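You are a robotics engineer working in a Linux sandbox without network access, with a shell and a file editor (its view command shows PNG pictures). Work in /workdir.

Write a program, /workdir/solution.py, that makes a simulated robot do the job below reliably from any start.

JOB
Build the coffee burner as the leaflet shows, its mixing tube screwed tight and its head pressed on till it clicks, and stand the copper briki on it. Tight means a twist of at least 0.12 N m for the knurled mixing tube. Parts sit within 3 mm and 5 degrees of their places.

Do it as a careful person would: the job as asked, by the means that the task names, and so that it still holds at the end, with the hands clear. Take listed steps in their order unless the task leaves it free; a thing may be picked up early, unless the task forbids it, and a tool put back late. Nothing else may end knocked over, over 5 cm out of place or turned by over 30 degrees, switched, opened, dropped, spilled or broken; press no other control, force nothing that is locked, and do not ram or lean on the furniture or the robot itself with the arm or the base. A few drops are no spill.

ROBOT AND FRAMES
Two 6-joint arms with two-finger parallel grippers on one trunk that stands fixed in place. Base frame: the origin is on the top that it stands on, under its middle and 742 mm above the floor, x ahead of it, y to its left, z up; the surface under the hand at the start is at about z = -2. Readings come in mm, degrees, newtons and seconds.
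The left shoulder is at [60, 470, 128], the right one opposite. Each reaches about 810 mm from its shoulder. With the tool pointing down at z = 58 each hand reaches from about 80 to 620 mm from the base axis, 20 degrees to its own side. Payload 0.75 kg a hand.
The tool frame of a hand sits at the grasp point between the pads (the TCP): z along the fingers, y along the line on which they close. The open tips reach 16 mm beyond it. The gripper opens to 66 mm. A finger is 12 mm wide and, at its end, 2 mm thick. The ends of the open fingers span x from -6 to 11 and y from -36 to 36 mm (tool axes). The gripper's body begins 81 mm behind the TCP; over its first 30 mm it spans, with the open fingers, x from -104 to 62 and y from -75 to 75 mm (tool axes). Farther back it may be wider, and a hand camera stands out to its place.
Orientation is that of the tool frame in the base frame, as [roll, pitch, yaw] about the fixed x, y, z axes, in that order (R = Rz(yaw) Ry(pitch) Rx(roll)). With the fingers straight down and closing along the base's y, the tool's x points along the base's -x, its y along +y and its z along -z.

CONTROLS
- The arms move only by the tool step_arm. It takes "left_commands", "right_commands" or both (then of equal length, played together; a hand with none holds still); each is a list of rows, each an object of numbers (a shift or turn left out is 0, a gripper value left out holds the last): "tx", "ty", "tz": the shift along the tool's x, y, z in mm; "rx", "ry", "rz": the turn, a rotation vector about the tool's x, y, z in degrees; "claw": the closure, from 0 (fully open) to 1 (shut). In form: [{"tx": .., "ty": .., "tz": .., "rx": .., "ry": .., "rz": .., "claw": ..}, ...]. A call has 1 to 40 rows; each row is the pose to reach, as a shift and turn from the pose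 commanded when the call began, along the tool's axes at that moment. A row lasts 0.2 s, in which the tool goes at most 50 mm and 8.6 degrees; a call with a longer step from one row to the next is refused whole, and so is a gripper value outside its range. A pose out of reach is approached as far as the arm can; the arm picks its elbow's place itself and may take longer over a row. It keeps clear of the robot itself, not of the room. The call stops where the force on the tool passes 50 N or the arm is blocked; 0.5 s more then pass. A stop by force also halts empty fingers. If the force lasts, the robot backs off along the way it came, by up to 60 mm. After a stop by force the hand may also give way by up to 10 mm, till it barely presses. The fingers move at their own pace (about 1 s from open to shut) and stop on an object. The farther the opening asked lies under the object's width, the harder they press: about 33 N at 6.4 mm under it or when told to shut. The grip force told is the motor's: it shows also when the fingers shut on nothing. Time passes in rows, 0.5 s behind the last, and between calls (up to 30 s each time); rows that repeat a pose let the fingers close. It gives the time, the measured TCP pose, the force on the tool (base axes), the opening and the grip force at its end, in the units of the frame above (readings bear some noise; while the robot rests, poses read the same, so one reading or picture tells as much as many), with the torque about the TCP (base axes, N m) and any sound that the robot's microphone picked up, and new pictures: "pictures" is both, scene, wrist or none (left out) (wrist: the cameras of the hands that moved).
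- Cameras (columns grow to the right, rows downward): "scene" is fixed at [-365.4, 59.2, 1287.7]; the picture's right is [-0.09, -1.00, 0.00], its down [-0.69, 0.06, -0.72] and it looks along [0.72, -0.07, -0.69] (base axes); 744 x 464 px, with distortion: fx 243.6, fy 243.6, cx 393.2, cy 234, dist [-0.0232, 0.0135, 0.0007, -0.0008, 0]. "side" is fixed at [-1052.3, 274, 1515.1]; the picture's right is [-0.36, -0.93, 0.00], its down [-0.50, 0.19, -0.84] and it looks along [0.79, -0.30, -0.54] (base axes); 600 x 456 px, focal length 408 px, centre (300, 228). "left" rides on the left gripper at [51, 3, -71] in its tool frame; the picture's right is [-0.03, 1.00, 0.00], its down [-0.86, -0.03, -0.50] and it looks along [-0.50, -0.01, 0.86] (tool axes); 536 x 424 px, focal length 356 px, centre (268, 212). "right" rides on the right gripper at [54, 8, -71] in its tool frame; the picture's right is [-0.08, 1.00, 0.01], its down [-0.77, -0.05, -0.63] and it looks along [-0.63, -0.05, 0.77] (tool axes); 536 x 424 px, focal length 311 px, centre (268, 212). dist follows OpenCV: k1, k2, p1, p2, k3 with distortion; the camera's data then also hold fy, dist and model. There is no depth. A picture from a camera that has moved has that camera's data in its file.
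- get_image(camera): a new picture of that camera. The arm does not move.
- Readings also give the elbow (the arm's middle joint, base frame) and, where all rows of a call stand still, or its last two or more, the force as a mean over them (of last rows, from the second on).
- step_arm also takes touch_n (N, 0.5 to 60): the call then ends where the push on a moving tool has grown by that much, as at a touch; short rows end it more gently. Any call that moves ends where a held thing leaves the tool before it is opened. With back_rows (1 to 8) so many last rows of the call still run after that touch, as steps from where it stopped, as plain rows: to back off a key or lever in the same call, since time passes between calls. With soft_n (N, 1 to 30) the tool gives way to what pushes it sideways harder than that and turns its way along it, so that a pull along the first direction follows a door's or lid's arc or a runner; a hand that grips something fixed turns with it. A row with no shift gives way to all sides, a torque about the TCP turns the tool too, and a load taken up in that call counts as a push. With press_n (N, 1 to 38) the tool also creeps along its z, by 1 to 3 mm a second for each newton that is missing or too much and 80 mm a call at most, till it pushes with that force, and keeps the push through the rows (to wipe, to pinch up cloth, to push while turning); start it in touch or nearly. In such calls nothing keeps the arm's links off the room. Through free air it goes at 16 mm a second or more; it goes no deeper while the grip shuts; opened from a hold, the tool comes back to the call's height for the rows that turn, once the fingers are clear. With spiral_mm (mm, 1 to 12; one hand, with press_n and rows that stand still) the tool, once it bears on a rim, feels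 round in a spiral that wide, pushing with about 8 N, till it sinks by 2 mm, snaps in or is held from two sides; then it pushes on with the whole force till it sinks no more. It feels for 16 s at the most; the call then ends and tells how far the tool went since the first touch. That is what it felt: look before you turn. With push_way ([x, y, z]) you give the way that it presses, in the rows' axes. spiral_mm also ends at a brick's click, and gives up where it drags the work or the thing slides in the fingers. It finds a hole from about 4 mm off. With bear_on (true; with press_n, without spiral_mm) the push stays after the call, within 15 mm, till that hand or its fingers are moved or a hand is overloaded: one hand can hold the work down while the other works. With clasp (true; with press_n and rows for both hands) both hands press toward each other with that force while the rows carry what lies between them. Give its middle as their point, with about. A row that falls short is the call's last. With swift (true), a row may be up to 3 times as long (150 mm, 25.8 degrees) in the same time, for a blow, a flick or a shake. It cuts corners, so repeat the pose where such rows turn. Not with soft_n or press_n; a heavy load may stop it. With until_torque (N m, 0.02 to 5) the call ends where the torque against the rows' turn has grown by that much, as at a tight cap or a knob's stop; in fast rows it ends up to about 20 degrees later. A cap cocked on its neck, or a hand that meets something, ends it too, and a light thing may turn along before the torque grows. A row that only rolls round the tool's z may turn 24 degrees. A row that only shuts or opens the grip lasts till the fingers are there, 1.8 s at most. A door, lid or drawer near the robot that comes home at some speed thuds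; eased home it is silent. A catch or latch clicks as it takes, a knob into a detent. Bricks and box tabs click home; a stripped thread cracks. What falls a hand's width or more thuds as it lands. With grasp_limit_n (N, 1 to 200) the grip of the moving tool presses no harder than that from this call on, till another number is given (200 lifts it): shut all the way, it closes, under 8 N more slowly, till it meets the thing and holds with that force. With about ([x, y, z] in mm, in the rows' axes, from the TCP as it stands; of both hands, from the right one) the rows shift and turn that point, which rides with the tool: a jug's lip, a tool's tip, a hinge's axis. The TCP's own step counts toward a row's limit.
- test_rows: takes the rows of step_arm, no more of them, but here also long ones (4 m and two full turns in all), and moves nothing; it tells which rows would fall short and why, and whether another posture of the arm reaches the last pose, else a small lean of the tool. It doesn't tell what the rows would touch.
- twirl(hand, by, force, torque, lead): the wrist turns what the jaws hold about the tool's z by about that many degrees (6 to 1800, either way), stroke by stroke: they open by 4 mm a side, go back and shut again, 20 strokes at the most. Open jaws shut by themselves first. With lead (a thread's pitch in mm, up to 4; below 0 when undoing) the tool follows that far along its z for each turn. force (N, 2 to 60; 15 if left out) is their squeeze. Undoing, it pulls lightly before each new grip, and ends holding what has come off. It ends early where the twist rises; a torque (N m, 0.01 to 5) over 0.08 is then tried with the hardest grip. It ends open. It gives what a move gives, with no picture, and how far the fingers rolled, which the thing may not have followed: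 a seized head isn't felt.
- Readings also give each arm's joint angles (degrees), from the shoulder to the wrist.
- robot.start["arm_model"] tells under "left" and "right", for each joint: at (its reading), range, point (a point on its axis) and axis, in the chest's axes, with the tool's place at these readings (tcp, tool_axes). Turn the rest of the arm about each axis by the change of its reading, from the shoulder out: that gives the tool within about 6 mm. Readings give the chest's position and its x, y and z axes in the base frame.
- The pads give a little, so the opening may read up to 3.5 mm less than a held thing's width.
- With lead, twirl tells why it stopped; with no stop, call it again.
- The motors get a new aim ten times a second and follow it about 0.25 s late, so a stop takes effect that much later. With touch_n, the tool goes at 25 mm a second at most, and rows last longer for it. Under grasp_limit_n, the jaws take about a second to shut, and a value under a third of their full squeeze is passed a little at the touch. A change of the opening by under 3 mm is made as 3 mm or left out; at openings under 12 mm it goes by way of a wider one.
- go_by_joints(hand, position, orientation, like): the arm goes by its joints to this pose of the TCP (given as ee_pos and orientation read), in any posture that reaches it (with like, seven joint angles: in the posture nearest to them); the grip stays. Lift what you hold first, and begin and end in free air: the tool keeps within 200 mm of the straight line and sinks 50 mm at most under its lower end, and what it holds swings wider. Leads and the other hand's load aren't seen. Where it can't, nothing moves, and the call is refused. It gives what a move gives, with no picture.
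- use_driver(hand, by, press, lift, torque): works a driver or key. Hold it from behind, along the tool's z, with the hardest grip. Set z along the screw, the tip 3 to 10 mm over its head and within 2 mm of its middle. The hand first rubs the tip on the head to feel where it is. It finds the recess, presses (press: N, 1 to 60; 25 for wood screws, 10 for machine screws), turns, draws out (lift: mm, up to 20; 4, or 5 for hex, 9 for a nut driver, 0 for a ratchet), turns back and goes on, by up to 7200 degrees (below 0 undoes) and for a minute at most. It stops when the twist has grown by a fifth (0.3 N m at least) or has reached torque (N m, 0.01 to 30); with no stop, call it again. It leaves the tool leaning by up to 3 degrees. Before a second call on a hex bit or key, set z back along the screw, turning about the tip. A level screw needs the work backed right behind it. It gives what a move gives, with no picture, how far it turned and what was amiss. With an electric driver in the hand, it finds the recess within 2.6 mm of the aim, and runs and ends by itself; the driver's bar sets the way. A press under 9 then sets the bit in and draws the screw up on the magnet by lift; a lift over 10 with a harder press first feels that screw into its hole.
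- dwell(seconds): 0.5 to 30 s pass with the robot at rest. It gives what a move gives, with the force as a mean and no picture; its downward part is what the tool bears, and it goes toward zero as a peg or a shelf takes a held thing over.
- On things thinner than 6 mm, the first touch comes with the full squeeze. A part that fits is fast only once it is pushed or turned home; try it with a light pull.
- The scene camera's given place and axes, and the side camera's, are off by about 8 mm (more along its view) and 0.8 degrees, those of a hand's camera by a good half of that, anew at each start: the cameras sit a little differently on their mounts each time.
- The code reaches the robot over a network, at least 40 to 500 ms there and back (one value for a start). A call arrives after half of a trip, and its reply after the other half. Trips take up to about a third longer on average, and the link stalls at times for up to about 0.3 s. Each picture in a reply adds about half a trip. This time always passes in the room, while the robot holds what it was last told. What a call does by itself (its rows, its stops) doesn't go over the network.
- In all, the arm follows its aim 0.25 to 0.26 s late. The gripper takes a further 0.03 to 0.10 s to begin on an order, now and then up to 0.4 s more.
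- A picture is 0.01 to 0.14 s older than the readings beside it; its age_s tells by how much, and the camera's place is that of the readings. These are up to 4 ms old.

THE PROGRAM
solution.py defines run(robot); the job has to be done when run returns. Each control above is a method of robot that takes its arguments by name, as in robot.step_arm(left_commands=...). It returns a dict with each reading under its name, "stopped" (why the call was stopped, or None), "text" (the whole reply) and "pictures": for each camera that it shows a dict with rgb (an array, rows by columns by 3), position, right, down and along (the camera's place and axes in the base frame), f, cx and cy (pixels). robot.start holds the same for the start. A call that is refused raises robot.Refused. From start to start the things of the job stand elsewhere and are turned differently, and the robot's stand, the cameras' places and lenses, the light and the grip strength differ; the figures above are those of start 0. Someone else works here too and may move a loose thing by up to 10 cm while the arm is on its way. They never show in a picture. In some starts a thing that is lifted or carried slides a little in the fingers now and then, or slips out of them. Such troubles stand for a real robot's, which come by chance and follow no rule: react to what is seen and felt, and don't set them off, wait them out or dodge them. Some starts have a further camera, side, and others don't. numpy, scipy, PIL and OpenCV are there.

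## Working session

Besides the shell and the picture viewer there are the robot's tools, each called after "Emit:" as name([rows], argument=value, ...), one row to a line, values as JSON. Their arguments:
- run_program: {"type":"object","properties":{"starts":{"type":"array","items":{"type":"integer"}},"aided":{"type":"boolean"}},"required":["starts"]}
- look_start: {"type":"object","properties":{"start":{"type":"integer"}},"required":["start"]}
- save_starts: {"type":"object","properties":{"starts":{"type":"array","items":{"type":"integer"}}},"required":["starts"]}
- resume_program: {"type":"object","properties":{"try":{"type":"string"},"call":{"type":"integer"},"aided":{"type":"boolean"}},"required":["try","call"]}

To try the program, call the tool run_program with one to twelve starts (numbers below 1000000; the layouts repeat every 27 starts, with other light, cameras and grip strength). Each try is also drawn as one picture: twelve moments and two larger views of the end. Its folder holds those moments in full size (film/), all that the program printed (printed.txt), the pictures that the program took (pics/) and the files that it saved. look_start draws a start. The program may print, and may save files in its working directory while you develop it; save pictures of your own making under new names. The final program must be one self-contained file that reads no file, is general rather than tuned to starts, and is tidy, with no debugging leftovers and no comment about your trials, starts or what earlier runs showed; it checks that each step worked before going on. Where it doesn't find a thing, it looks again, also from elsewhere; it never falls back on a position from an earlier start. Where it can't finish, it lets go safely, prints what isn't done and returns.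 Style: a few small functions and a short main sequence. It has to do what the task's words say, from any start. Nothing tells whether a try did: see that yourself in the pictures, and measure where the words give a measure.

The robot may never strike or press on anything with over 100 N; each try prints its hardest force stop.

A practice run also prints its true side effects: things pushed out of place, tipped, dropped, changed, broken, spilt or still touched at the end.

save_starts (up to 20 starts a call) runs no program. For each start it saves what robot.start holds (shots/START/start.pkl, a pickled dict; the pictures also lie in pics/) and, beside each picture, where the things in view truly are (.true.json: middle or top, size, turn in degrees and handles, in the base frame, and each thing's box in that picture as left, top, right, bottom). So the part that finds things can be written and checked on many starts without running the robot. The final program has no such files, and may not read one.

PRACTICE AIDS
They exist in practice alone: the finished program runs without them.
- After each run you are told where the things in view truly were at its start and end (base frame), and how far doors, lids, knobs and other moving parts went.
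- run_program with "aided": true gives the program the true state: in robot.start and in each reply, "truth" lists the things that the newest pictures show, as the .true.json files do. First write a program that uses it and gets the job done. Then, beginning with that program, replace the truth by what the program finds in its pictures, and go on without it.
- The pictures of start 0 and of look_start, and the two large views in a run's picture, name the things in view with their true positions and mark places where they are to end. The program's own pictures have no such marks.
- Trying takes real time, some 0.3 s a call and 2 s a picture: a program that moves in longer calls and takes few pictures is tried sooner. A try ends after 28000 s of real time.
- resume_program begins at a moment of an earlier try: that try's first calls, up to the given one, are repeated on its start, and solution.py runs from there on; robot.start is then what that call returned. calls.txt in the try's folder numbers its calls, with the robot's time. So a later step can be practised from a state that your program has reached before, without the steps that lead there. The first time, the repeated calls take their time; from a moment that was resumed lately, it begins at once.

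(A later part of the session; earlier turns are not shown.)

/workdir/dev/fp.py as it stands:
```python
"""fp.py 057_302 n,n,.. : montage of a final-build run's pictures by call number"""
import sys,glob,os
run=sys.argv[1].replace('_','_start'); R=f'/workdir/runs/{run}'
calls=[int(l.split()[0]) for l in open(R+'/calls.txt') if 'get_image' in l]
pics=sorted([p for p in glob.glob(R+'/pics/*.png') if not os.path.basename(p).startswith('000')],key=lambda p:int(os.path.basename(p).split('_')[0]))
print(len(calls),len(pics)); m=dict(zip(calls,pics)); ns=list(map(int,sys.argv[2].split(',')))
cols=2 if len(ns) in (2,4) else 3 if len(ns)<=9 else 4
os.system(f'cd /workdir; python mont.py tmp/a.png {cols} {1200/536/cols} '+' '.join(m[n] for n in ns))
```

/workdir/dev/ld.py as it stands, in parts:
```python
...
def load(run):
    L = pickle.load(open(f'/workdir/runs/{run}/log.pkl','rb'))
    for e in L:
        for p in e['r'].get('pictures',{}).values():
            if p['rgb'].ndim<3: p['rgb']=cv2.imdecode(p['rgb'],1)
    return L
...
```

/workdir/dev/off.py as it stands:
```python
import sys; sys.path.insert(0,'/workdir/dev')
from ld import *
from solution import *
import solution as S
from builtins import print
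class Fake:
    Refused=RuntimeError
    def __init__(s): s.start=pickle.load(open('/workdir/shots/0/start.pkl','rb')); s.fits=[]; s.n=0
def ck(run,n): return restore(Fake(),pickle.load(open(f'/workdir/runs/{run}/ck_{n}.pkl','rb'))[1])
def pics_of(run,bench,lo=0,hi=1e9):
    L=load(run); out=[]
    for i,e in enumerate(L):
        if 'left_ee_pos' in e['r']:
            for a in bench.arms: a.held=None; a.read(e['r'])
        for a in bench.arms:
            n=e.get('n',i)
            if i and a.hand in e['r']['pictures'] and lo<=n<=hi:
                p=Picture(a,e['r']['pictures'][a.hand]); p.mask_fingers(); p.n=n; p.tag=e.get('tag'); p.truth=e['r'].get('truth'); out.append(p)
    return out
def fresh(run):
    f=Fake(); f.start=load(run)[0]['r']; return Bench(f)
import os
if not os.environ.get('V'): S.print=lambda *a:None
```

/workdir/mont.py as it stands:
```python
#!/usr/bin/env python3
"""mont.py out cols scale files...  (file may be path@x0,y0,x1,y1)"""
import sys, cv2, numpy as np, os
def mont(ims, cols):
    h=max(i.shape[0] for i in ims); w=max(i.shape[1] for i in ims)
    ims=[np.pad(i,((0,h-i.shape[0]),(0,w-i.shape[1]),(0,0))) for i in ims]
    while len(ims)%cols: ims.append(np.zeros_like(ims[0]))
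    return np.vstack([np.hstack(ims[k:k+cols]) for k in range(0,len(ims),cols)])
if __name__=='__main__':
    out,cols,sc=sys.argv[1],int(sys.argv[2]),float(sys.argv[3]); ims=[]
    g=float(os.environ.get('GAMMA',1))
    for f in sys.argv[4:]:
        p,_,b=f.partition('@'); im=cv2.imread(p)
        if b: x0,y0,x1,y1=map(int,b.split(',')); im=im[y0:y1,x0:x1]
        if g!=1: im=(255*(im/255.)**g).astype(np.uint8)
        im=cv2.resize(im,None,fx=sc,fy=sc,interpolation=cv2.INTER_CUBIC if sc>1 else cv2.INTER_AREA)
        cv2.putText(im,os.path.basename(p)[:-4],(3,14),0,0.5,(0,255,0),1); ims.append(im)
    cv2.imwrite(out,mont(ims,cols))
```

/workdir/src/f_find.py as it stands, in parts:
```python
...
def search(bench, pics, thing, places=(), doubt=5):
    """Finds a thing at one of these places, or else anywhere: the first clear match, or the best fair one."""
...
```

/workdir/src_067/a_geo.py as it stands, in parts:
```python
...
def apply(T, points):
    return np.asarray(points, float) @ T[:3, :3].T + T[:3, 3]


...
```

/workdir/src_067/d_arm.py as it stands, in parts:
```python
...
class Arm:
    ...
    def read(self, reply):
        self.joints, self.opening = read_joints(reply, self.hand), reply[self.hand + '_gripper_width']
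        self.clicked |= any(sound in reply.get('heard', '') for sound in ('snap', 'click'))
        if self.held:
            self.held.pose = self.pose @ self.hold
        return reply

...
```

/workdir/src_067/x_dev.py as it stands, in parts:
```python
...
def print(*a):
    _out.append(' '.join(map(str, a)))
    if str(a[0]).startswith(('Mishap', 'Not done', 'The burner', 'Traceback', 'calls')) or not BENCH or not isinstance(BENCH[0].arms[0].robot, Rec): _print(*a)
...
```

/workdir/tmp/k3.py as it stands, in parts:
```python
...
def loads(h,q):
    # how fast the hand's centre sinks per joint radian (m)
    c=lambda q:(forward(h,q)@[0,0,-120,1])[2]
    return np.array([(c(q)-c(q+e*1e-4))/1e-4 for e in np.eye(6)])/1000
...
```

```bash
cd /workdir && cat src/h_skill.py | grep -v "# DEBUG" | head -420
```

```text
# ---------------------------------------------------------------- handling the parts

ENTRY = dict(tube=6.5, head=3, cap=7.5, rest=22, briki=0)  # how deep each part drops into its seat
TIGHT = 0.12  # N m


def overhang(thing, tool, opening):
    """How far open fingers must draw back before they can rise without catching under an arm or a handle."""
    balls = np.vstack([hand_balls(opening) + np.r_[height * tool[2, :3], 0] for height in range(0, 45, 3)])
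    for back in (0, *range(9, 30, 3)):
        points = apply(inv(thing.pose) @ tool @ up(-0.7 * back), balls[:, :3])
        if (thing.shape.gaps(points).min(1) > balls[:, 3]).all():
            return back
    return 0


def descend(bench, arm, tool, across, back=0):
    clear = tool @ up(-back)
    bench.travel(arm, inverse(arm.hand, up(40) @ clear))
    for goal, bounds in ((up(18) @ clear, (2, 4)), (up(4) @ clear, (across, 1.7)), (tool, (across, 1))):
        arm.slide(goal)
        arm.settle(goal, 10 * UP, *bounds)


def land(arm, tool):
    """Sinks in small steps toward a tool pose till something bears the hand. Gives its height over that pose."""
    before, height = np.inf, arm.pose[2, 3] - tool[2, 3]
    while height < before - 0.6:
        if height < -8:
            raise Trouble(f'there is nothing under the {arm.hand} hand')
        arm.sink(np.clip(height + 1, 2, 6))
        before, height = height, arm.pose[2, 3] - tool[2, 3]
    return height


def grip(arm, thing, width):
    arm.set_opening(0)
    arm.grip = arm.opening
    if not max(1, width - 8) < arm.opening < width + 3:
        raise Trouble(f'the fingers did not close on the {thing.kind}')


def release(arm, back=0):
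    """Takes the load off, opens as wide as before the grip and rises."""
    arm.press(0)
    arm.held = None
    arm.set_opening(arm.gap)
    if back:
        arm.slide(arm.pose @ up(-back))
    arm.slide(up(40) @ arm.pose)


def look_down(bench, arm, thing, tool):
    """Takes the hand over a tool pose at a thing, and looks at the thing from there."""
    bench.travel(arm, inverse(arm.hand, up(45) @ tool))
    tilt = 0.008 if np.abs(thing.pose[2, :3]).max() > 0.998 else 0.03
    return look(bench, arm.picture(), thing, (5, 5, 2, tilt, tilt, 0.1))


def pick(bench, arm, thing, grasp):
    """Grips a thing, unless a last look shows that this grasp no longer suits. Tells whether it did."""
    planned, thing.seat = thing.pose, None
    arm.set_opening(grasp.gap)
    pic = look_down(bench, arm, thing, planned @ grasp.pose)
    if thing is bench.tube:
        look_for_neck(bench, pic)
    tool, flat = thing.pose @ grasp.pose, tip_height(thing, planned, planned @ grasp.pose, grasp.gap) < 1.7
    q = inverse(arm.hand, up(4 * flat) @ tool)
    if apart(thing.pose, planned) > 8 or strain(q) == np.inf or bench.room(arm, q, thing) < 0:
        return False
    descend(bench, arm, up(4 * flat) @ tool, 1.0, overhang(thing, tool, arm.gap))
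    if flat:
        land(arm, tool)
        thing.pose = up(tip_height(thing, thing.pose, arm.pose, arm.opening)) @ thing.pose
    grip(arm, thing, grasp.width)
    hold = inv(arm.pose) @ thing.pose
    hold[1, 3] -= (hold @ grasp.pose)[1, 3]
    arm.held, arm.hold, thing.taken_from, thing.slot = thing, hold, thing.pose, None
    return True


def lift(bench, arm, height):
    """Raises the held thing. A pot rest that takes the burner up with it is lowered again and let go."""
    thing, low = arm.held, arm.pose
    at_socket = thing.kind == 'rest' and apart(thing.pose, bench.body.pose @ up(100)) < 70
    arm.slide(up(height) @ low)
    if at_socket and body_raised(bench, arm.picture(), height - 6):
        arm.slide(low)
        release(arm)
        thing.lost = True
        raise Trouble('the pot rest has wedged in its socket')


def hover(bench, arm, pose):
    """Joints that hold a thing at this pose. A pot rest, which would merge with its dark socket, is held aside."""
    for shift in product((25, 0), (28, -28), [0] * (arm.held.kind == 'rest')):
        q = inverse(arm.hand, pose @ frame(shift) @ inv(arm.hold))
        if strain(q) < 3 and bench.clearance(arm, q) > 8:
            return q
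    return inverse(arm.hand, pose @ inv(arm.hold))


def carry(bench, arm, goal, seated):
    """Takes the held thing over its goal, sees how it is held and where the body is, and puts it down if it can."""
    thing, seat = arm.held, inv(bench.body.pose) @ goal
    entry = ENTRY[thing.kind] * bench.size * seated
    for aside in (-0.6, -2.6, 1.4, -0.6, -4.6, 3.4):
        bench.travel(arm, hover(bench, arm, up(entry + 25) @ goal))
        pic = arm.picture()
        look_in_hand(bench, pic)
        if seated:
            last = look_at_body(bench, pic)
            if last is not pic:
                look_in_hand(bench, last)
            goal = bench.body.pose @ seat
        tool = goal @ inv(arm.hold)
        q = inverse(arm.hand, tool)
        if strain(q) == np.inf or bench.room(arm, q, thing) < BRUSH:
            return
        bench.travel(arm, inverse(arm.hand, up(entry + 25) @ tool))
        if feel_in(arm, frame(aside * np.cross(UP, tool[:3, 1])) @ goal, entry):
            return let_go(bench, arm, goal, seat if seated else None)
        lift(bench, arm, 25)
    raise Trouble(f'the {thing.kind} does not go into its seat')


def gives_way(arm, force):
    """Tells whether the held thing goes deeper under a push, as it does not while it stands on a rim."""
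    height = arm.pose[2, 3]
    arm.press(force)
    sunk = height - arm.pose[2, 3]
    arm.press(0)
    return sunk > 1.3 or arm.clicked


def feel_in(arm, goal, entry):
    """Lowers the held thing to a pose, wiggling it into a seat that is `entry` deep. Tells whether it got there."""
    tool = goal @ inv(arm.hold)
    arm.slide(up(entry + 4) @ tool)
    arm.settle(up(entry + 3.5) @ tool, arm.hold[:3, 3], 0.5, 2.2)
    for radius in (0, 1.5, 2.5, 2.0):
        if radius:
            arm.wiggle(arm.held.pose[:3, 3], goal[:3, 3], radius)
        height = land(arm, tool)
        deep = height < max(4, entry / 2 * (radius > 1.5)) or not entry
        if gives_way(arm, 21 + 2 * radius) if arm.held.kind == 'head' else deep:
            return True
        if height > entry / 2 and norm((arm.held.pose - goal)[:2, 3]) > 3:
            break
    return False


def let_go(bench, arm, pose, seat):
    thing = arm.held
    release(arm, overhang(thing, arm.pose, arm.gap))
    thing.pose = pose
    if seat is not None:
        check_seat(bench, arm, thing, seat)


def check_seat(bench, arm, thing, seat):
    """Looks whether a part that was just let go sits where it belongs."""
    thing.seat = seat
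    if thing is bench.briki:
        pic = look_from_above(bench, arm, thing)
    else:
        pic = look_at_body(bench, clear_picture(bench, arm), 0.15)
    thing.seat = None
    look(bench, pic, thing, (2, 2, 2, 0.008, 0.008, 0.06) if thing is bench.briki else (2, 2, 2, 0.03, 0.03, 0.03))
    off = unframe(inv(bench.body.pose @ seat) @ thing.pose)
    play = 7 if thing is bench.briki else 3
    if norm(off[:2]) > play or abs(off[2]) > 6 or norm(off[3:5]) > 0.12 or abs(off[5]) > 0.2:
        raise Trouble(f'the {thing.kind} does not sit right')
    thing.seat = inv(bench.body.pose) @ thing.pose if thing is bench.briki else seat


def set_down(bench, arm):
    """Puts what the hand holds on a free spot of the table, the same way up as it was found."""
    thing = arm.held
    way = resting(thing, frame(turn=unframe(thing.taken_from)[3:]))
    options = [stance(bench, arm, present_grasp(arm), thing, spot @ turn @ way)
               for spot in free_spots(bench, thing) for turn in turns(4)]
    carry(bench, arm, min(options, key=lambda option: option[0])[1], False)


def drag(bench, thing):
    """Sets the shut finger tips down behind or on a thing and slides it into the open."""
    arm, hold, stroke = best_drag(bench, thing)
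    look_down(bench, arm, thing, up(7) @ thing.pose @ hold)
    arm.set_opening(0)
    descend(bench, arm, up(7) @ thing.pose @ hold, 1.5)
    land(arm, thing.pose @ hold)
    arm.slide(frame(stroke - 2 * UP) @ arm.pose)
    arm.slide(up(45) @ arm.pose)


def mount(bench, thing, seat):
    """Brings a part to its seat, a pose in the body's frame."""
    for _ in range(8):
        if thing.seat is not None and apart(thing.seat, seat) < 10:
            return
        move = next_move(bench, thing, seat)
        if move.cost == np.inf:
            thing.lost = True
            if move.arm.held:
                set_down(bench, move.arm)
            elif thing.slot is None and thing.seat is None:
                drag(bench, thing)
            raise Trouble(f'no grasp suited the {thing.kind} as it was')
        thing.misses.append((move.arm.hand, move.grasp.pose))
        thing.pose = move.start
        if not move.arm.held and pick(bench, move.arm, thing, move.grasp):
            lift(bench, move.arm, 45)
        if move.arm.held:
            carry(bench, move.arm, move.goal, move.seat is not None)
        thing.misses.pop()
    raise Trouble(f'the {thing.kind} takes too many moves')


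def come_over(bench, arm, roll, opening, height, tip):
    """Brings the point `tip` of the upright hand onto the burner's axis."""
    def tool():
        q = inverse(arm.hand, bench.body.pose @ up(height * bench.size) @ rot('y', np.pi))
        return forward(arm.hand, np.r_[q[:5], roll]) @ frame(-np.array(tip))

    arm.set_opening(opening)
    bench.travel(arm, inverse(arm.hand, up(45) @ tool()))
    look_at_body(bench, arm.picture(), 0.15)
    descend(bench, arm, tool(), 0.7)


def screw_stroke(arm, end, idle, force):
    """Turns the gripped tube, bearing down so that the body stays put. Gives the highest twist that it kept up."""
    floor, twists, heavy = arm.pose[2, 3] - 6, [0.05] * 4, 0
    arm.press(force)
    while arm.q[5] < end and arm.pose[2, 3] > floor and heavy < 14 and np.mean(twists[-4:]) < 0.28:
        level = max(np.mean(twists[-3:]), twists[-1] - 0.025)
        twists.append(arm.roll(0.02 if level > 0.1 else 0.07 if level > 0.045 else 0.17) - idle)
        heavy += level > 0.1
    return np.convolve(twists, [0.25] * 4).max()


def tighten(bench):
    """Screws the tube down its stud till it takes far more than the asked twist, or clearly more again and again."""
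    mount(bench, bench.tube, up(95 * bench.size))
    arm, rolls = upright_hand(bench)
    force, excess = 15, 0
    for _ in range(6 + 250 // len(rolls)):
        come_over(bench, arm, rolls[0], 36, 116, (0, 0, 0))
        idle = np.mean([arm.roll(0.025) for _ in range(9)][1:])
        grip(arm, bench.tube, 22 * bench.size)
        body, height = bench.body.pose, arm.pose[2, 3]
        twist = screw_stroke(arm, rolls[-1] - 0.17, idle, force)
        fingers_slid = arm.pose[2, 3] < height - 4
        release(arm)
        look_at_body(bench, arm.picture(), 0.2)
        body_turned = abs(unframe(inv(body) @ bench.body.pose)[5]) > 0.07
        force = np.clip(force + (6 if body_turned else -3 if fingers_slid else 0), 9, 27)
        excess = excess + twist - TIGHT if twist > TIGHT else 0
        if excess > 0.15:
            bench.tube.seat = up(91.4 * bench.size)
            return
    raise Trouble('the tube does not come tight')


def press_head(bench):
    """Starts the head on the tube's neck and presses it with the finger tips, ever harder, till it has clicked."""
    if not bench.clicked:
        mount(bench, bench.head, up(127.5 * bench.size))
    arm, rolls = upright_hand(bench)
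    come_over(bench, arm, np.median(rolls), 16 * bench.size, 143, TIP)
    arm.sink(10)
    for force in (12, 20, 27, 33, 38, 42):
        home = bench.clicked
        arm.press(20 if home else force)
        if home:
            break
    arm.press(0)
    arm.slide(up(45) @ arm.pose)
    if not bench.clicked:
        bench.head.seat = None
        raise Trouble('the head does not click on')
    bench.head.seat = up(124 * bench.size)


def fit_rest(bench):
    mount(bench, *next_rest(bench))


def check_burner(bench):
    """Looks from above for the pot rests, the cap and the knob. A rest that has come off is fitted anew."""
    while any(rest.seat is None for rest in bench.rests):
        fit_rest(bench)
    pic = look_from_above(bench, bench.nearer_arm(), bench.body)
    for part in (*bench.rests, bench.cap):
        if not shows(bench, pic, part):
            if part in bench.rests:
                part.seat, part.lost = None, True
            raise Trouble(f'the {part.kind} is no longer on the burner')
    find_knob(bench, [pic])


def stand_briki(bench):
    """Stands the briki on the pot rests and shifts it till it is central, its handle beside the knob."""
    briki, seat, misses = bench.briki, up(158.9 * bench.size), []
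    for tolerance in np.linspace(1.3, 2.2, 7):
        mount(bench, briki, seat)
        shift = inv(briki.seat) @ seat
        if norm(shift[:2, 3]) < tolerance and abs(unframe(shift)[5]) < tolerance / 40:
            return
        misses.append(shift[:3, 3] * (1, 1, 0))
        lead = np.clip(0.6 * sum(misses[1:]), -3, 3)  # allows for the drift that the earlier shifts have shown
        move = next_move(bench, briki, seat)
        shallow = move.grasp._replace(pose=up(4) @ move.grasp.pose)  # on the flat of the pads, the rim stays level
        if move.cost < np.inf and pick(bench, move.arm, briki, shallow):
            goal = briki.taken_from @ shift @ frame(lead)
            feel_in(move.arm, goal, 0)
            let_go(bench, move.arm, goal, seat)
    raise Trouble('the briki does not come to stand centrally')


def back_off(bench):
    """After a mishap: lets go of what is not being carried, and lifts the hands clear of what stopped them."""
    stopped = not all(arm.aim_known for arm in bench.arms)
    for arm in bench.arms:
        arm.aim_known = not stopped  # a stop resets the commanded poses of both arms
        if arm.pose[2, 3] < 250:
            arm.press(0)
            if not arm.held and 1 < arm.opening < arm.gap - 3:
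                arm.set_opening(arm.gap)
            ways = [(0, 0, 35), *bench.rng.uniform((-20, -20, 10), (20, 20, 30), (12 * stopped, 3))]
            arm.slide(max([frame(way) @ arm.pose for way in ways],
                          key=lambda T: min(15, bench.clearance(arm, inverse(arm.hand, T))) + T[2, 3] / 5))
```

```bash
cd /workdir && python dev/fp.py 067_361 505,521,570,620 && cat tmp/t13.py | head -50
```

```text
132 132
import glob,re,collections
C=collections.Counter(); rows=[]
for r in sorted(glob.glob('/workdir/runs/0[3-6]*')):
    try: t=open(r+'/out.txt').read()
    except: continue
    if r.split('/')[-1][:3]<'036': continue
    m=re.findall(r'^cal .*\]\] ([\d.]+)',t,re.M); size=float(m[-1]) if m else 1
    for blk in re.split(r'\n(?=== )',t):
        h=blk.split('\n')[0]; k=h.split()[2] if h.startswith('==') else ''
        if k not in('rest','tube','head','cap') or ' over ' not in blk: continue
        if float(re.findall(r'-?[\d.]+(?:e[-+]\d+)?',h)[-1])<50: continue
        tries=blk.split(' over ')[1:]; res='ok' if re.search(r'seat \w+ .*\n?(?!Mishap)',blk) and 'does not sit' not in blk else (re.search('Mishap: (.*)',blk) or [0,'?'])[1][:30]
        C[k,len(tries),res]+=1
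        d=[]
        for tr in tries:
            d.append([float(re.findall(r'land (-?[\d.]+)',s)[-1]) for s in tr.split('sunk')[1:] if 'land' in s])
        ih=[round(sum(float(x)**2 for x in s.split()[:2])**.5,1) for s in re.findall(r'in hand \w+ [\d.]+ \[(.*?)\]',blk)]
        if len(tries)>1 or k=='rest' and (len(d[0])>1 or res!='ok'): rows.append((k,r[-12:-9]+r[-3:],size,d,ih,res))
for k in sorted(C): print(k,C[k])
for r in rows:
    if len(r[3])>1 or r[5]!='ok': print(*r)
print(sorted((round((r[3][-1][0]-r[3][-1][-1])/r[2],1),r[3][-1][0],r[3][-1][-1]) for r in rows if r[0]=='rest' and r[5]=='ok' and len(r[3][-1])>1))
```

View /workdir/tmp/a.png

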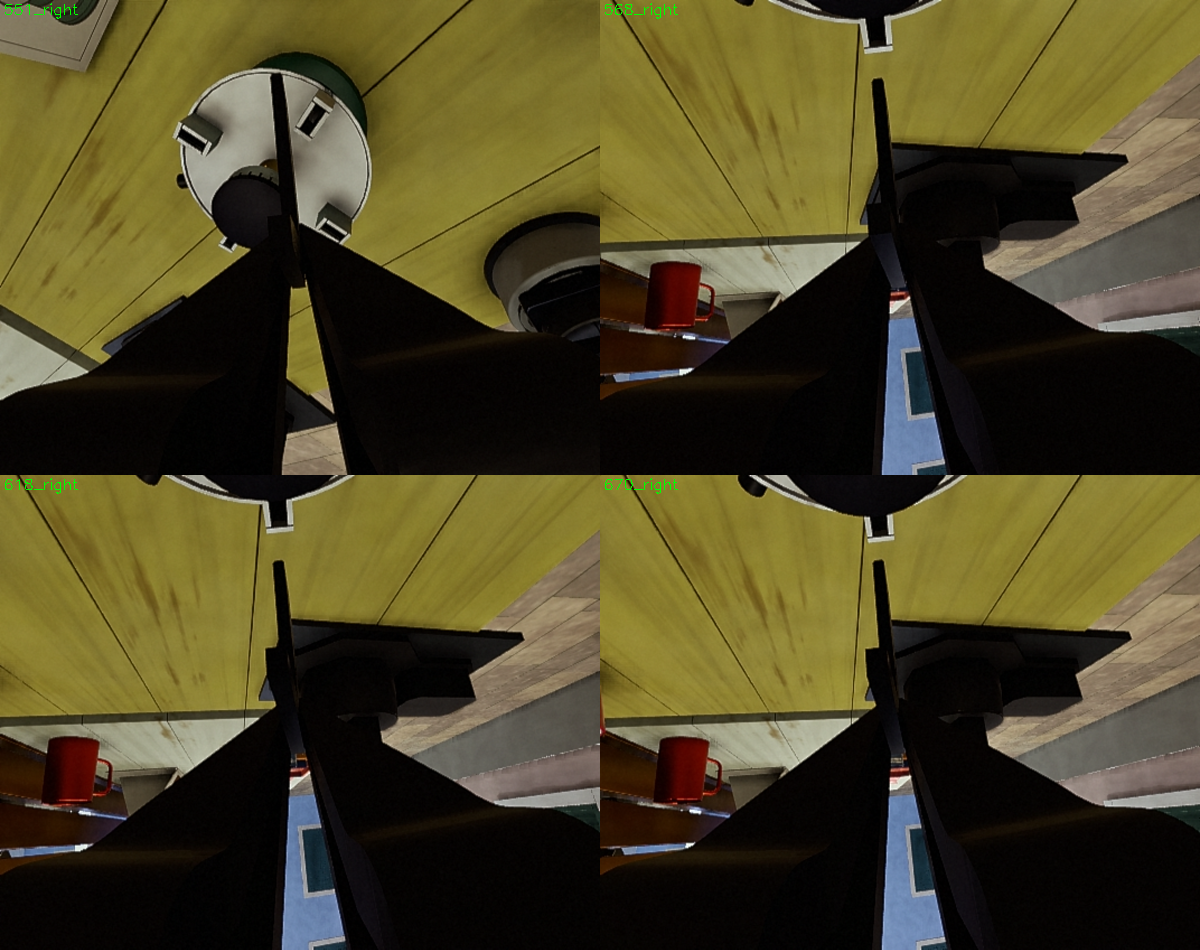

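```bash
cd /workdir && cat > tmp/t24.py <<'E'
import glob,re,collections
C=collections.Counter()
for r in sorted(glob.glob('/workdir/runs/0[4-6]*')):
    try: t=open(r+'/out.txt').read()
    except: continue
    v=r.split('/')[-1][:3]
    for blk in re.split(r'\n(?=== )',t):
        h=blk.split('\n')[0]; k=h.split()[2] if h.startswith('==') else ''
        if k!='rest' or ' over ' not in blk: continue
        if float(re.findall(r'-?[\d.]+(?:e[-+]\d+)?',h)[-1])<50: continue
        w=float(re.search(r' w ([\d.]+)',h)[1])
        tries=blk.split(' over ')[1:]; res='ok' if re.search(r'seat \w+ .*\n?(?!Mishap)',blk) and 'does not sit' not in blk else (re.search('Mishap: (.*)',blk) or [0,'?'])[1][:30]
        C['new' if v>='065' else 'old','face' if w<10 else 'edge',len(tries),res]+=1
for k in sorted(C): print(k,C[k])
E
python tmp/t24.py; ls runs/067_start361; 
```

```text
('new', 'edge', 1, 'ok') 53
('new', 'edge', 4, 'the rest is not seen where it ') 1
('new', 'face', 1, 'ok') 8
('new', 'face', 4, 'the rest is not seen where it ') 1
('new', 'face', 6, 'the rest does not go into its ') 1
('old', 'edge', 1, 'ok') 269
('old', 'edge', 1, 'the rest is not seen where it ') 1
('old', 'edge', 3, 'ok') 5
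('old', 'edge', 5, 'ok') 1
('old', 'face', 1, 'ok') 48
('old', 'face', 2, 'ok') 5
('old', 'face', 3, 'ok') 3
('old', 'face', 5, 'the rest does not go into its ') 1
calls.txt
film
film.png
fits.pkl
log.pkl
out.txt
pics
printed.txt
solution.py
states.pkl
```

```bash
cd /workdir && cat dev/tr.py dev/why.py dev/fp.py; grep -n "def look_in_hand" -A32 src/f_find.py
```

```text
"""tr.py run a b names...: truth along the calls"""
import sys; sys.path.insert(0,'/workdir/dev')
import pickle,numpy as np
L=pickle.load(open(f'/workdir/runs/{sys.argv[1]}/log.pkl','rb'))
for e in L:
    if int(sys.argv[2])<=e['n']<=int(sys.argv[3]):
        r=e['r']; h='left' if 'left' in str(list(e['kw'].items())[:1]) else 'right'
        print(e['n'],e['name'][:4],r.get(h+'_joint angles',[0])[-1],r.get(h+'_ee_pos'),r.get(h+'_force'),r.get(h+'_ft_torque',[0]*3)[2],r.get(h+'_gripper_width'),[(t['centre'],t['yaw'],t['tilt'],*[(k,v) for k,v in t.items() if k not in('name','centre','yaw','tilt','size','foot_top_z','box')]) for t in r.get('truth',[]) if any(k in t['name'] for k in sys.argv[4:])])
import sys; sys.path.insert(0,'/workdir/dev')
from off import *
def at(run,n): return restore(Fake(),pickle.loads(pickle.load(open(f'/workdir/runs/{run}/states.pkl','rb'))[n]))
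def why(b,thing,top=8):
    out=[]
    for arm in b.arms:
        for g in grasps(b,thing):
            for turn in turns(24 if thing.kind in ROUND else 1):
                T=thing.pose@turn@g.pose
                if T[2,2]<-0.5 and abs(T[2,1])<0.3:
                    qs=[inverse(arm.hand,T),inverse(arm.hand,up(50)@T)]
                    st=max(map(strain,qs))
                    if st<np.inf:
                        bl=hand_balls(g.gap); gg=MAST.gaps(apply(T,bl[:,:3]))-bl[:,3:]; i,j=np.unravel_index(gg.argmin(),gg.shape)
                        out.append((round(min(b.clearance(arm,q,g.gap,[thing]) for q in qs),1),arm.hand,round(g.width),round(np.degrees(np.arccos(-T[2,2]))),round(T[2,1],2),round(st,1),round(gg.min(),1),bl[i].round().tolist(),j))
    for o in sorted(out)[::-1][:top]: print(*o)
if __name__=='__main__':
    b=at(sys.argv[1],int(sys.argv[2])); print([np.degrees(a.offset).round(1) for a in b.arms],b.body.pose[:3,3]); why(b,getattr(b,sys.argv[3]),14)
"""fp.py 057_302 n,n,.. : montage of a final-build run's pictures by call number"""
import sys,glob,os
run=sys.argv[1].replace('_','_start'); R=f'/workdir/runs/{run}'
calls=[int(l.split()[0]) for l in open(R+'/calls.txt') if 'get_image' in l]
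pics=sorted([p for p in glob.glob(R+'/pics/*.png') if not os.path.basename(p).startswith('000')],key=lambda p:int(os.path.basename(p).split('_')[0]))
print(len(calls),len(pics)); m=dict(zip(calls,pics)); ns=list(map(int,sys.argv[2].split(',')))
cols=2 if len(ns) in (2,4) else 3 if len(ns)<=9 else 4
os.system(f'cd /workdir; python mont.py tmp/a.png {cols} {1200/536/cols} '+' '.join(m[n] for n in ns))
263:def look_in_hand(bench, pic):
264-    """Sees how the held thing has settled between the fingers."""
265-    thing = pic.arm.held
266-    covs = [spread(thing.pose, (1.5, 0.4, slide, 0.008, turn, 0.03), pic.arm.pose @ up(8))
267-            for slide, turn in ((1.5, 0.025), (6, 0.06))]
268-    settled, slid = [bench.match(pic, thing, thing.pose, cov) for cov in covs]
269-    pose, _, score = slid if slid[2] > settled[2] + 0.075 else settled
270-    print(f'   #{pic.n} in hand', thing.kind, round(score, 2), pose[:3, 3] - thing.pose[:3, 3], np.degrees(unframe(pose @ inv(thing.pose))[3:]))  # DEBUG
271-    if score > 0.25:
272-        bench.set_pose(thing, pose)
273-
274-
275-def look_at_body(bench, pic, turn=0.04):
276-    return look(bench, pic, bench.body, (4, 4, 1, 0.003, 0.003, turn), bench.body.pose @ up(100))
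277-
278-
279-def body_raised(bench, pic, height):
280-    """Tells whether the picture shows the body about so high off the table rather than on it."""
281-    body, high = bench.body, up(height) @ bench.body.pose
282-    down, raised = [bench.match(pic, body, T, spread(T, (5, 5, 80 * tilt, tilt, tilt, 0.06), T @ up(95)))[2]
283-                    for T, tilt in ((body.pose, 0.02), (high, 0.06))]
284-    print(f'   #{pic.n} raised', round(down, 2), round(raised, 2))  # DEBUG
285-    return raised > max(0.6, down + 0.15) and sight(bench, pic, pic.pose, body, high) > 0.15
286-
287-
288-def clear_picture(bench, arm):
289-    """A picture with the fingers out of the way, where they have room to open."""
290-    if bench.clearance(arm, arm.q, OPEN) > 3:
291-        arm.set_opening(OPEN)
292-    return arm.picture()
293-
294-
295-def look_from_above(bench, arm, thing):
```

```bash
cd /workdir && cat src/x_dev.py; grep -n "rest" src/g_plan.py | head -40
```

```text
# ---------------------------------------------------------------- dev harness
import pickle, os, time, traceback
_print, _out = print, []
def print(*a):
    _out.append(' '.join(map(str, a)))
    if str(a[0]).startswith(('Mishap', 'Not done', 'The burner', 'Traceback', 'calls')) or not BENCH or not isinstance(BENCH[0].arms[0].robot, Rec): _print(*a)
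np.set_printoptions(precision=2, suppress=True, linewidth=200)


class Rec:
    def __init__(s, robot):
        s.robot, s.start, s.Refused, s.log, s.n, s.fits = robot, robot.start, robot.Refused, [], 0, []
        s.keep('start', {}, robot.start)

    def keep(s, name, kw, r):
        c = {k: v for k, v in r.items() if k != 'pictures'}
        c['pictures'] = {k: dict(p, rgb=cv2.imencode('.png', np.ascontiguousarray(p['rgb']))[1]) for k, p in r.get('pictures', {}).items()}
        s.log.append(dict(name=name, kw=kw, r=c, n=s.n))
        s.last = r

    def __getattr__(s, name):
        if name.startswith('__'): raise AttributeError(name)
        def call(**kw):
            if BENCH: STATES[s.n] = pickle.dumps(state(BENCH[0]))
            r = getattr(s.robot, name)(**kw)
            s.n += 1
            s.keep(name, kw, r)
            for l in r['text'].split('\n'):
                if l.startswith(('sound', 'heard')): print('   #%d' % s.n, l)
            return r
        return call


def state(bench):
    things = [bench.body, bench.tube, bench.head, bench.cap, bench.briki, bench.rack, *bench.rests, bench.leaflet]
    return dict(size=bench.size, table=bench.table, things=[{k: v for k, v in t.__dict__.items() if k != 'shape'} for t in things],
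                arms=[{k: (things.index(v) if k == 'held' and v else v) for k, v in a.__dict__.items() if k != 'robot'} for a in bench.arms])


def restore(robot, st):
    robot.start = dict(robot.start, pictures={h: dict(right=[1, 0, 0], down=[0, 1, 0], along=[0, 0, 1], position=[0, 0, 0]) for h in SIDE})
    bench = Bench(robot)
    bench.size, bench.table, bench.shapes = st['size'], st['table'], make_shapes(st['size'])
    things = [bench.body, bench.tube, bench.head, bench.cap, bench.briki, bench.rack, *bench.rests, bench.leaflet]
    for t, d in zip(things, st['things']):
        t.__dict__.update(d); t.shape = bench.shapes.get(t.kind, t.shape)
    for a, d in zip(bench.arms, st['arms']):
        a.__dict__.update(d); a.held = None if d['held'] is None else things[d['held']]
    return bench


def mark(bench, name):
    R = bench.arms[0].robot
    print(f'== #{R.n} {name}')


BENCH, STATES = [], {}
_init = Bench.__init__
def init(self, robot):
    _init(self, robot); BENCH[:] = [self]
Bench.__init__ = init
_match = Bench.match
def match(self, pic, thing, guess, cov):
    r = _match(self, pic, thing, guess, cov)
    R = self.arms[0].robot
    R.fits.append(dict(n=pic.n, kind=thing.kind, cam=pic.pose, guess=guess, cov=cov, pose=r[0], score=r[2], size=self.size, opening=pic.opening, eye=pic.arm.eye,
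                       others=[(t.kind, t.pose) for t in self.others(thing)]))
    return r
Bench.match = match
_picture = Arm.picture
def picture(self, *a):
    p = _picture(self, *a); p.n = self.robot.n
    return p
Arm.picture = picture


def mishap(bench, attempt):
    R = bench.arms[0].robot
    print('   !! #%d' % R.n, [l for l in R.last['text'].split('\n') if not l.startswith(('left_', 'right_', 'chest', 'time', 'head pan'))], [a.opening for a in bench.arms])
    import sys
    if not isinstance(sys.exc_info()[1], Trouble): print('Traceback', traceback.format_exc()[-500:])
    R.mishaps = R.__dict__.get('mishaps', 0) + 1
    if R.mishaps > MAX_MISHAPS: raise RuntimeError('too many mishaps')


def report(bench, pics):
    R = bench.arms[0].robot
    tr = {}
    for e in R.log[pics[0].n - R.n - 1:]:
        for t in e['r'].get('truth', []): tr[t['name']] = t
    print('   truth', {k: (t['centre'], t['yaw'], t['tilt']) for k, t in tr.items()})


def from_truth(bench, kinds=None, since=0):
    R = bench.arms[0].robot
    tr = {}
    for e in R.log[since:]:
        for t in e['r'].get('truth', []): tr[t['name']] = t
    s = bench.size
    for name, thing in (('burner body', bench.body), ('knurled mixing tube', bench.tube), ('burner head', bench.head), ('flame cap', bench.cap), ('copper briki', bench.briki), ('pot rest rack', bench.rack), ('leaflet', bench.leaflet)):
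        if name not in tr or (kinds and thing.kind not in kinds): continue
        t = tr[name]
        T = frame((*t['centre'][:2], bench.table)) @ rot('z', np.radians(t['yaw']))
        if thing.kind == 'tube' and t['tilt'] > 45: T = T @ frame((-20 * s, 0, 11 * s)) @ rot('y', np.pi / 2)
        if thing.kind == 'briki': T = T @ frame((-40 * s, 0, 0))
        if thing.kind == 'leaflet': T = T @ rot('z', np.pi / 2) @ frame((-t['size'][1] / 2, 0, 0))
        thing.pose = T
        if thing.kind == 'rack':
            for k, r in enumerate(bench.rests): r.pose = T @ frame(s * np.array([0, 36 * (k - 1.5), 5]))


_rows = Arm.rows
def rows(self, aims, claw=None):
    """practice only: lets a carried thing fall, to exercise the recovery"""
    t = self.held
    if t and INJECT.get(t.kind, 0) > t.__dict__.setdefault('drops', np.random.default_rng(int(abs(t.pose[0, 3]) * 1e6)).random()) and claw is None:
        rng = BENCH[0].__dict__.setdefault('r2', np.random.default_rng(int(abs(BENCH[0].size) * 1e9)))
        far = t.__dict__.setdefault('far', rng.uniform(22, 42) if rng.random() < 0.45 else rng.uniform(50, 190))
        d = [apart(forward(self.hand, a + self.offset + sag(self.q)) @ self.hold, t.taken_from) for a in aims]
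        if max(d) > far:
            k = int(np.argmax(np.array(d) > far)); t.drops = t.__dict__.get('drops', 0) + 1; del t.far
            kick = inverse(self.hand, forward(self.hand, aims[k]) @ frame((rng.choice([-8, 8]), 0, 0), (0, rng.uniform(-0.12, 0.12), 0)))
            _rows(self, list(aims[:k + 1]) + [kick]); self.held = None
            _rows(self, [kick] * 2, 1 - self.gap / OPEN); r = _rows(self, [kick] * 3, 1)
            print('   #%d INJECTED' % self.robot.n, t.kind, round(far))
            t.lost = True
            raise Trouble('practice drop')
    return _rows(self, aims, claw)
Arm.rows = rows


def run(robot):
    R = Rec(robot)
    t0 = time.process_time()
    try:
        if RESUME:
            R.n, st = pickle.load(open(RESUME, 'rb')) if isinstance(RESUME, str) else (RESUME[1], pickle.loads(pickle.load(open(f'/workdir/runs/{RESUME[0]}/states.pkl', 'rb'))[RESUME[1]]))
            experiment(restore(R, st))
        else:
            job(R)
    except Exception:
        print('Traceback', traceback.format_exc()[-500:])
    finally:
        print('calls', R.n, 'cpu', round(time.process_time() - t0))
        open('out.txt', 'w').write('\n'.join(_out))
        STATES[R.n] = pickle.dumps(state(BENCH[0])); pickle.dump(STATES, open('states.pkl', 'wb'))
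        pickle.dump(R.log, open('log.pkl', 'wb')); pickle.dump(R.fits, open('fits.pkl', 'wb'))


18:    rest=[(42.5, (-14.5, 0, 66), 10, turns(4)[1::2], LEANS, 10, 0),
43:    """How far the finger tips stay above what a thing at this pose rests on."""
73:    return [seat for seat in seats if all(rest.seat is None or apart(rest.seat, seat) > 10 for rest in bench.rests)]
77:    return [(bench.body.pose @ seat, seat) for seat in free_sockets(bench) if thing.kind == 'rest']
81:    ways = dict(tube=turns(1) + ON_SIDE[::3], briki=turns(4), rest=ON_FACE[::7]).get(thing.kind, turns(1))
82:    places = [(spot @ resting(thing, way), None) for spot in free_spots(bench, thing) for way in ways]
83:    return places[::3] if thing.kind == 'rest' else places
111:def next_rest(bench):
112:    """The hardest free socket, while the others can still serve as stopovers, and the rest that suits it best."""
113:    rests, sockets = [rest for rest in bench.rests if rest.seat is None], free_sockets(bench)
114:    costs = np.array([[next_move(bench, rest, seat).cost for rest in rests] for seat in sockets])
116:    return rests[costs[hardest].argmin()], sockets[hardest]
```

```bash
cd /workdir && sed -n 1,145p src/g_plan.py; grep -n "rest" src/b_shapes.py
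```

```text
# ---------------------------------------------------------------- choosing the next move

Grasp = namedtuple('Grasp', 'pose width gap cost')  # pose: the tool in the part's frame; gap: the opening before
Move = namedtuple('Move', 'cost arm grasp start goal seat')  # seat: the goal in the body's frame, or None

BRUSH = -5  # how far a hand that has to put something down may be in the way of its neighbours
ROUND = ('tube', 'head', 'cap')
LEANS = [0, 12, -12, 25, -25, 41, -41, 49, -49]
STEEP = [70, -70, 90, -90, 110, -110, 130, -130]
# The ways to take each part, at size 1: the width between the pads, the point between them, how far the finger
# tips reach past that point, the sides to take it from, the leans about the closing line, the play and a cost.
GRIPS = dict(
    tube=[(22, (0, 0, 20), 7, turns(1), LEANS + STEEP, 14, 0),
          (22, (0, 0, 20), 5, turns(1), LEANS, 10, 2),
          (40, (0, 0, 20), 7, [rot('x', np.pi / 2), rot('x', -np.pi / 2)], [0], 12, 2)],
    head=[(42.4, (0, 0, 8.5), 4.5, turns(1), LEANS, 14, 0)],
    cap=[(43.6, (0, 0, 10.4), 4.5, turns(1), LEANS, 14, 0)],
    rest=[(42.5, (-14.5, 0, 66), 10, turns(4)[1::2], LEANS, 10, 0),
          (4, (0, 0, 60), 8, turns(2), LEANS, 12, 2.5),
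          (4, (0, 0, 60), 3, turns(2), LEANS[5:], 12, 7),
          (14, (0, 0, 42), 5, turns(4)[1::2], LEANS[3:], 12, 5),
          (14, (0, 0, 42), -2.6, turns(4)[1::2], LEANS[5:], 12, 7),
          (14, (0, 0, 42), -0.4, turns(4)[1::2], STEEP, 12, 7)],
    briki=[(52, (0, 0, 61.5), 11, turns(16), LEANS, 18, 0),
           (53, (0, 0, 24), 7, [rot('z', angle) for angle in (1.78, 1.36, -1.36, -1.78)], LEANS[5:], 18, 4)])


def grasps(bench, thing):
    for width, point, past, sides, leans, play, cost in GRIPS[thing.kind]:
        gap = min(OPEN, width * bench.size + play)
        balls = hand_balls(gap)
        for side, lean in product(sides, np.radians(leans)):
            pose = frame(bench.size * np.array(point)) @ side @ rot('y', np.pi + lean) @ frame(past * UP - TIP)
            if (thing.shape.gaps(apply(pose, balls[:, :3])).min(1) - balls[:, 3]).min() > 2:
                yield Grasp(pose, width * bench.size, gap, cost)


def present_grasp(arm):
    return Grasp(inv(arm.hold), arm.opening, arm.gap, 0)


def tip_height(thing, pose, tool, opening):
    """How far the finger tips stay above what a thing at this pose rests on."""
    return apply(tool, np.vstack(fingers(opening)))[:, 2].min() - apply(pose, thing.shape.corners)[:, 2].min()


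def stance(bench, arm, grasp, thing, pose):
    """The cost of bringing a grasp down on a thing at this pose, and the pose, turned to suit if the thing is round."""
    options = []
    for turn in turns(24 if thing.kind in ROUND else 1):
        T = pose @ turn @ grasp.pose
        if T[2, 2] < -0.62 and tip_height(thing, pose @ turn, T, grasp.gap) > -1:
            qs = [inverse(arm.hand, T), inverse(arm.hand, up(50) @ T)]
            options.append((max(map(strain, qs)) + 2 * np.arccos(min(1, -T[2, 2])) ** 2, pose @ turn, qs))
    best = np.inf, pose
    for cost, pose, qs in sorted(options, key=lambda option: option[0]):
        if cost + 0.3 < best[0]:
            gap = min(bench.room(arm, q, thing, grasp.gap) for q in qs)
            if gap > (BRUSH if arm.held else 0.5):
                best = min(best, (cost + (3 / gap if gap > 1 else 5 - 2 * gap), pose), key=lambda option: option[0])
    return best[0] + grasp.cost / 2, best[1]


def free_spots(bench, thing):
    """Clear places on the table between the arms."""
    spots = box(np.arange(50, 301, 50), np.arange(-300, 301, 50), [bench.table])
    room = np.min([bench.gaps(spots + height * UP, thing) for height in (5, 70)], 0)
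    return [frame(spot) for spot in spots[room > 50]]


def free_sockets(bench):
    seats = [turn @ frame(bench.size * np.array([50, 0, 89.7])) for turn in turns(4)]
    return [seat for seat in seats if all(rest.seat is None or apart(rest.seat, seat) > 10 for rest in bench.rests)]


def sockets_for(bench, thing):
    return [(bench.body.pose @ seat, seat) for seat in free_sockets(bench) if thing.kind == 'rest']


def table_places(bench, thing):
    ways = dict(tube=turns(1) + ON_SIDE[::3], briki=turns(4), rest=ON_FACE[::7]).get(thing.kind, turns(1))
    places = [(spot @ resting(thing, way), None) for spot in free_spots(bench, thing) for way in ways]
    return places[::3] if thing.kind == 'rest' else places


def next_move(bench, thing, seat):
    """The first move of the easiest way to bring a thing to its seat, by two stopovers at most."""
    keys = [(arm, present_grasp(arm)) for arm in bench.arms if arm.held]
    holding = bool(keys)
    keys += product(bench.arms, grasps(bench, thing))

    def weigh(pose):
        costs, poses = zip(*[stance(bench, arm, grasp, thing, pose) for arm, grasp in keys])
        return np.array(costs), poses

    first, starts = (np.where(np.arange(len(keys)), np.inf, 0), [thing.pose]) if holding else weigh(thing.pose)
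    first = first + [sum(3 for hand, T in thing.misses if hand == a.hand and norm(T - g.pose) < 3) for a, g in keys]
    places, tables, sockets = [], [], sockets_for(bench, thing)
    for more, enough in (([(bench.body.pose @ seat, seat)], 8), (sockets, 25), (table_places(bench, thing), 0)):
        places += more
        tables += [weigh(pose) for pose, _ in more]
        costs = np.array([table[0] for table in tables])
        hops = (costs[:, None] + costs).min(2) + 3
        total = first + costs + np.r_[0, np.minimum(hops[0], (hops + hops[0]).min(1))[1:]][:, None]
        if more and total.min() < enough or first.min() == np.inf:
            break
    place, key = np.unravel_index(total.argmin(), total.shape)
    return Move(total.min(), *keys[key], starts[key], tables[place][1][key], places[place][1])


def next_rest(bench):
    """The hardest free socket, while the others can still serve as stopovers, and the rest that suits it best."""
    rests, sockets = [rest for rest in bench.rests if rest.seat is None], free_sockets(bench)
    costs = np.array([[next_move(bench, rest, seat).cost for rest in rests] for seat in sockets])
    hardest = np.where(np.isfinite(costs), costs, 0).max(1).argmax()
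    return rests[costs[hardest].argmin()], sockets[hardest]


def ways_out(bench, thing):
    """The shifts along the table that best take a thing into the open, where it can be gripped, each with a cost."""
    points, keys = apply(thing.pose, thing.shape.inner), list(product(bench.arms, grasps(bench, thing)))

    def crowding(shift):
        gaps = [bench.gaps(points + share * shift + UP, thing).min() for share in (0, 0.2, 0.5, 1)]
        outward = norm(((points.mean(0) + shift)[:2] - (210, 0)) / (190, 430))
        free = any(stance(bench, *key, thing, frame(shift) @ thing.pose)[0] < np.inf for key in keys)
        return 3 * outward ** 4 - min(gaps[3], 40) / 5 - 3 * min(*gaps, 0) - 12 * free

    shifts = [length * way[:3, 0] for way in turns(24) for length in (40, 70, 100)]
    return sorted([(crowding(shift), shift) for shift in shifts], key=lambda option: option[0])[:24]


def drag_starts(bench, thing, shift):
    """Random spots for the finger tips, with strokes and costs: one behind a thing and one, less sure, on its back."""
    points, way = apply(thing.pose, thing.shape.inner), shift / norm(shift)
    middle, gap, aside = points.mean(0), bench.rng.uniform(10, 26), bench.rng.normal(0, 7)
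    line = middle + aside * np.cross(UP, way) - np.arange(120, -20, -2)[:, None] * way
    behind = line[(norm((line[:, None] - points)[..., :2], axis=2).min(1) < gap).argmax()]
    column = bench.rng.choice(points) + np.arange(70)[:, None] * UP
    top = column[thing.shape.gaps(apply(inv(thing.pose), column)).min(1) < 0][-1]
    return (np.r_[behind[:2], bench.table], shift + gap * way, (aside / 5) ** 2), (top, shift, 9)


def best_drag(bench, thing):
    """The arm, the tool's pose in the thing's frame and the stroke that best bring a thing into the open."""
89:        'rest': dict(pieces=[box((-7, 7), (-2, 2), (0, 68.6)), arm], step=1.5),
```

```bash
cd /workdir && cat > tmp/t25.py <<'E'
import sys; sys.path.insert(0,'/workdir/dev')
from why import *
run=sys.argv[1]
L=pickle.load(open(f'/workdir/runs/{run}/log.pkl','rb')); S=pickle.load(open(f'/workdir/runs/{run}/states.pkl','rb'))
for e in L:
    if int(sys.argv[2])<=e['n']<=int(sys.argv[3]) and e['name']=='get_image':
        st=pickle.loads(S[e['n']]); s=st['size']
        held=[a['held'] for a in st['arms'] if a['held'] is not None]
        if not held: continue
        B=st['things'][0]['pose']; P=st['things'][held[0]]['pose']
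        tr=e['r'].get('truth',[]); b=[t for t in tr if t['name']=='burner body']; rs=[t for t in tr if 'pot rest' in t['name'] and 'rack' not in t['name'] and t['centre'][2]>80]
        if not b or not rs: print(e['n'],'-'); continue
        est=apply(P,s*np.array([-16.,0,35]))-apply(B,s*np.array([0,0,59.]))
        print(e['n'],'est',est.round(1),'true',np.array(rs[0]['centre'])-b[0]['centre'],'tilt',round(np.degrees(np.arccos(P[2,2])),1),rs[0]['tilt'],'yaw',round(np.degrees(np.arctan2(P[1,0],P[0,0])-np.arctan2(B[1,0],B[0,0])),1),rs[0]['yaw']-b[0]['yaw'],rs[0]['size'])
E
python tmp/t25.py 067_start361 500 900
```

```text
503 est [-41.2  47.  108.6] true [-42.  49. 109.] tilt 1.3 1 yaw -1.2 -1.0 [41.0, 4.0, 64.0]
505 est [ 25.9 -59.7 138.4] true [ 25. -59. 138.] tilt 38.2 39 yaw 30.1 31.0 [41.0, 4.0, 64.0]
521 est [ -7.8  33.4 107.9] true [ -9.  36. 108.] tilt 0.8 2 yaw 0.5 1.0 [41.0, 4.0, 64.0]
523 est [-43.4  46.9 106.9] true [-44.  49. 105.] tilt 0.6 2 yaw -0.5 1.0 [41.0, 4.0, 64.0]
525 est [ 84.4 -22.6 167.1] true [ 84. -22. 167.] tilt 36.7 36 yaw 11.7 13.0 [41.0, 4.0, 64.0]
539 est [ -8.7  35.4 108.9] true [-10.  38. 108.] tilt 0.7 1 yaw 0.5 1.0 [41.0, 4.0, 64.0]
541 est [-43.2  47.  105.9] true [-44.  50. 105.] tilt 0.5 2 yaw -0.2 1.0 [41.0, 4.0, 64.0]
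543 est [ 69.8 -88.3 102.5] true [ 67. -88. 102.] tilt 31.5 29 yaw -24.9 -25.0 [41.0, 4.0, 64.0]
551 est [ -7.5  31.6 109.2] true [ -9.  34. 106.] tilt 0.5 6 yaw -0.0 2.0 [41.0, 4.0, 64.0]
553 est [-45.3  47.3 108.2] true [-46.  50. 104.] tilt 1.0 5 yaw -0.6 2.0 [41.0, 4.0, 64.0]
555 est [-26.3 -78.  106.8] true [-28. -78. 102.] tilt 23.0 18 yaw 8.2 10.0 [41.0, 4.0, 64.0]
570 est [ -6.7  32.  112. ] true [ -8.  36. 105.] tilt 0.8 8 yaw 0.7 3.0 [41.0, 4.0, 64.0]
572 est [-46.5  48.1 107.4] true [-48.  52. 101.] tilt 0.6 7 yaw 0.0 2.0 [41.0, 4.0, 64.0]
574 est [ 54.2 -79.2 136.2] true [ 54. -80. 130.] tilt 24.0 18 yaw -23.3 -21.0 [41.0, 4.0, 64.0]
601 est [ -6.8  35.3 112.8] true [ -8.  39. 107.] tilt 2.5 8 yaw 0.2 1.0 [41.0, 4.0, 64.0]
603 est [-44.7  48.1 106.9] true [-46.  51. 100.] tilt 0.6 7 yaw -0.1 2.0 [41.0, 4.0, 64.0]
605 est [ 58.9 -69.1 120. ] true [ 57. -67. 114.] tilt 20.5 15 yaw 32.2 35.0 [41.0, 4.0, 64.0]
620 est [ -5.9  27.3 111.8] true [ -7.  32. 106.] tilt 0.8 8 yaw -0.3 1.0 [41.0, 4.0, 64.0]
624 est [-42.9  48.4 106.7] true [-44.  52. 100.] tilt 0.8 8 yaw 0.1 2.0 [41.0, 4.0, 64.0]
626 est [-15.1 -71.4 122.8] true [-16. -71. 116.] tilt 24.3 18 yaw -20.4 -18.0 [41.0, 4.0, 64.0]
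644 est [ -7.   32.7 111.9] true [ -8.  35. 106.] tilt 1.5 8 yaw -0.2 2.0 [41.0, 4.0, 64.0]
646 est [-45.   47.5 108.4] true [-46.  50. 102.] tilt 0.3 7 yaw 0.2 3.0 [41.0, 4.0, 64.0]
648 est [ 14.6 -63.9 126.4] true [ 16. -65. 120.] tilt 30.8 26 yaw 0.3 4.0 [41.0, 4.0, 64.0]
675 est [ -6.8  34.  112.1] true [ -8.  36. 106.] tilt 2.0 8 yaw 0.1 2.0 [41.0, 4.0, 64.0]
677 est [-45.3  47.2 108.8] true [-46.  50. 102.] tilt 0.6 7 yaw 0.0 2.0 [41.0, 4.0, 64.0]
679 est [-28.3 -69.9 133.2] true [-25. -71. 126.] tilt 42.1 36 yaw 4.1 8.0 [41.0, 4.0, 64.0]
707 est [ -6.   30.3 111.2] true [ -7.  34. 104.] tilt 0.7 8 yaw 0.5 2.0 [41.0, 4.0, 64.0]
709 est [-43.6  49.3 107. ] true [-44.  53. 100.] tilt 0.4 7 yaw -0.0 2.0 [41.0, 4.0, 64.0]
711 est [ 11.3 -77.8 140.7] true [ 11. -78. 134.] tilt 25.7 19 yaw -10.6 -9.0 [41.0, 4.0, 64.0]
794 est [ 46.3  43.3 105.5] true [ 47.  44. 108.] tilt 0.7 0 yaw -89.9 -90.0 [41.0, 4.0, 64.0]
822 est [-46.2 -43.1 105. ] true [-49. -43. 106.] tilt 2.2 1 yaw -270.1 -270.0 [41.0, 4.0, 64.0]
856 est [-42.1  49.7 109.2] true [-32.  -9.  66.] tilt 1.4 0 yaw -0.3 -270.0 [41.0, 4.0, 64.0]
858 est [ 69.1 -72.6 119.5] true [-32.  -9.  66.] tilt 23.2 0 yaw -18.9 -270.0 [41.0, 4.0, 64.0]
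898 est [ 46.  -47.8 109. ] true [ 45. -49. 111.] tilt 1.3 2 yaw -179.9 -179.0 [41.0, 4.0, 64.0]
```

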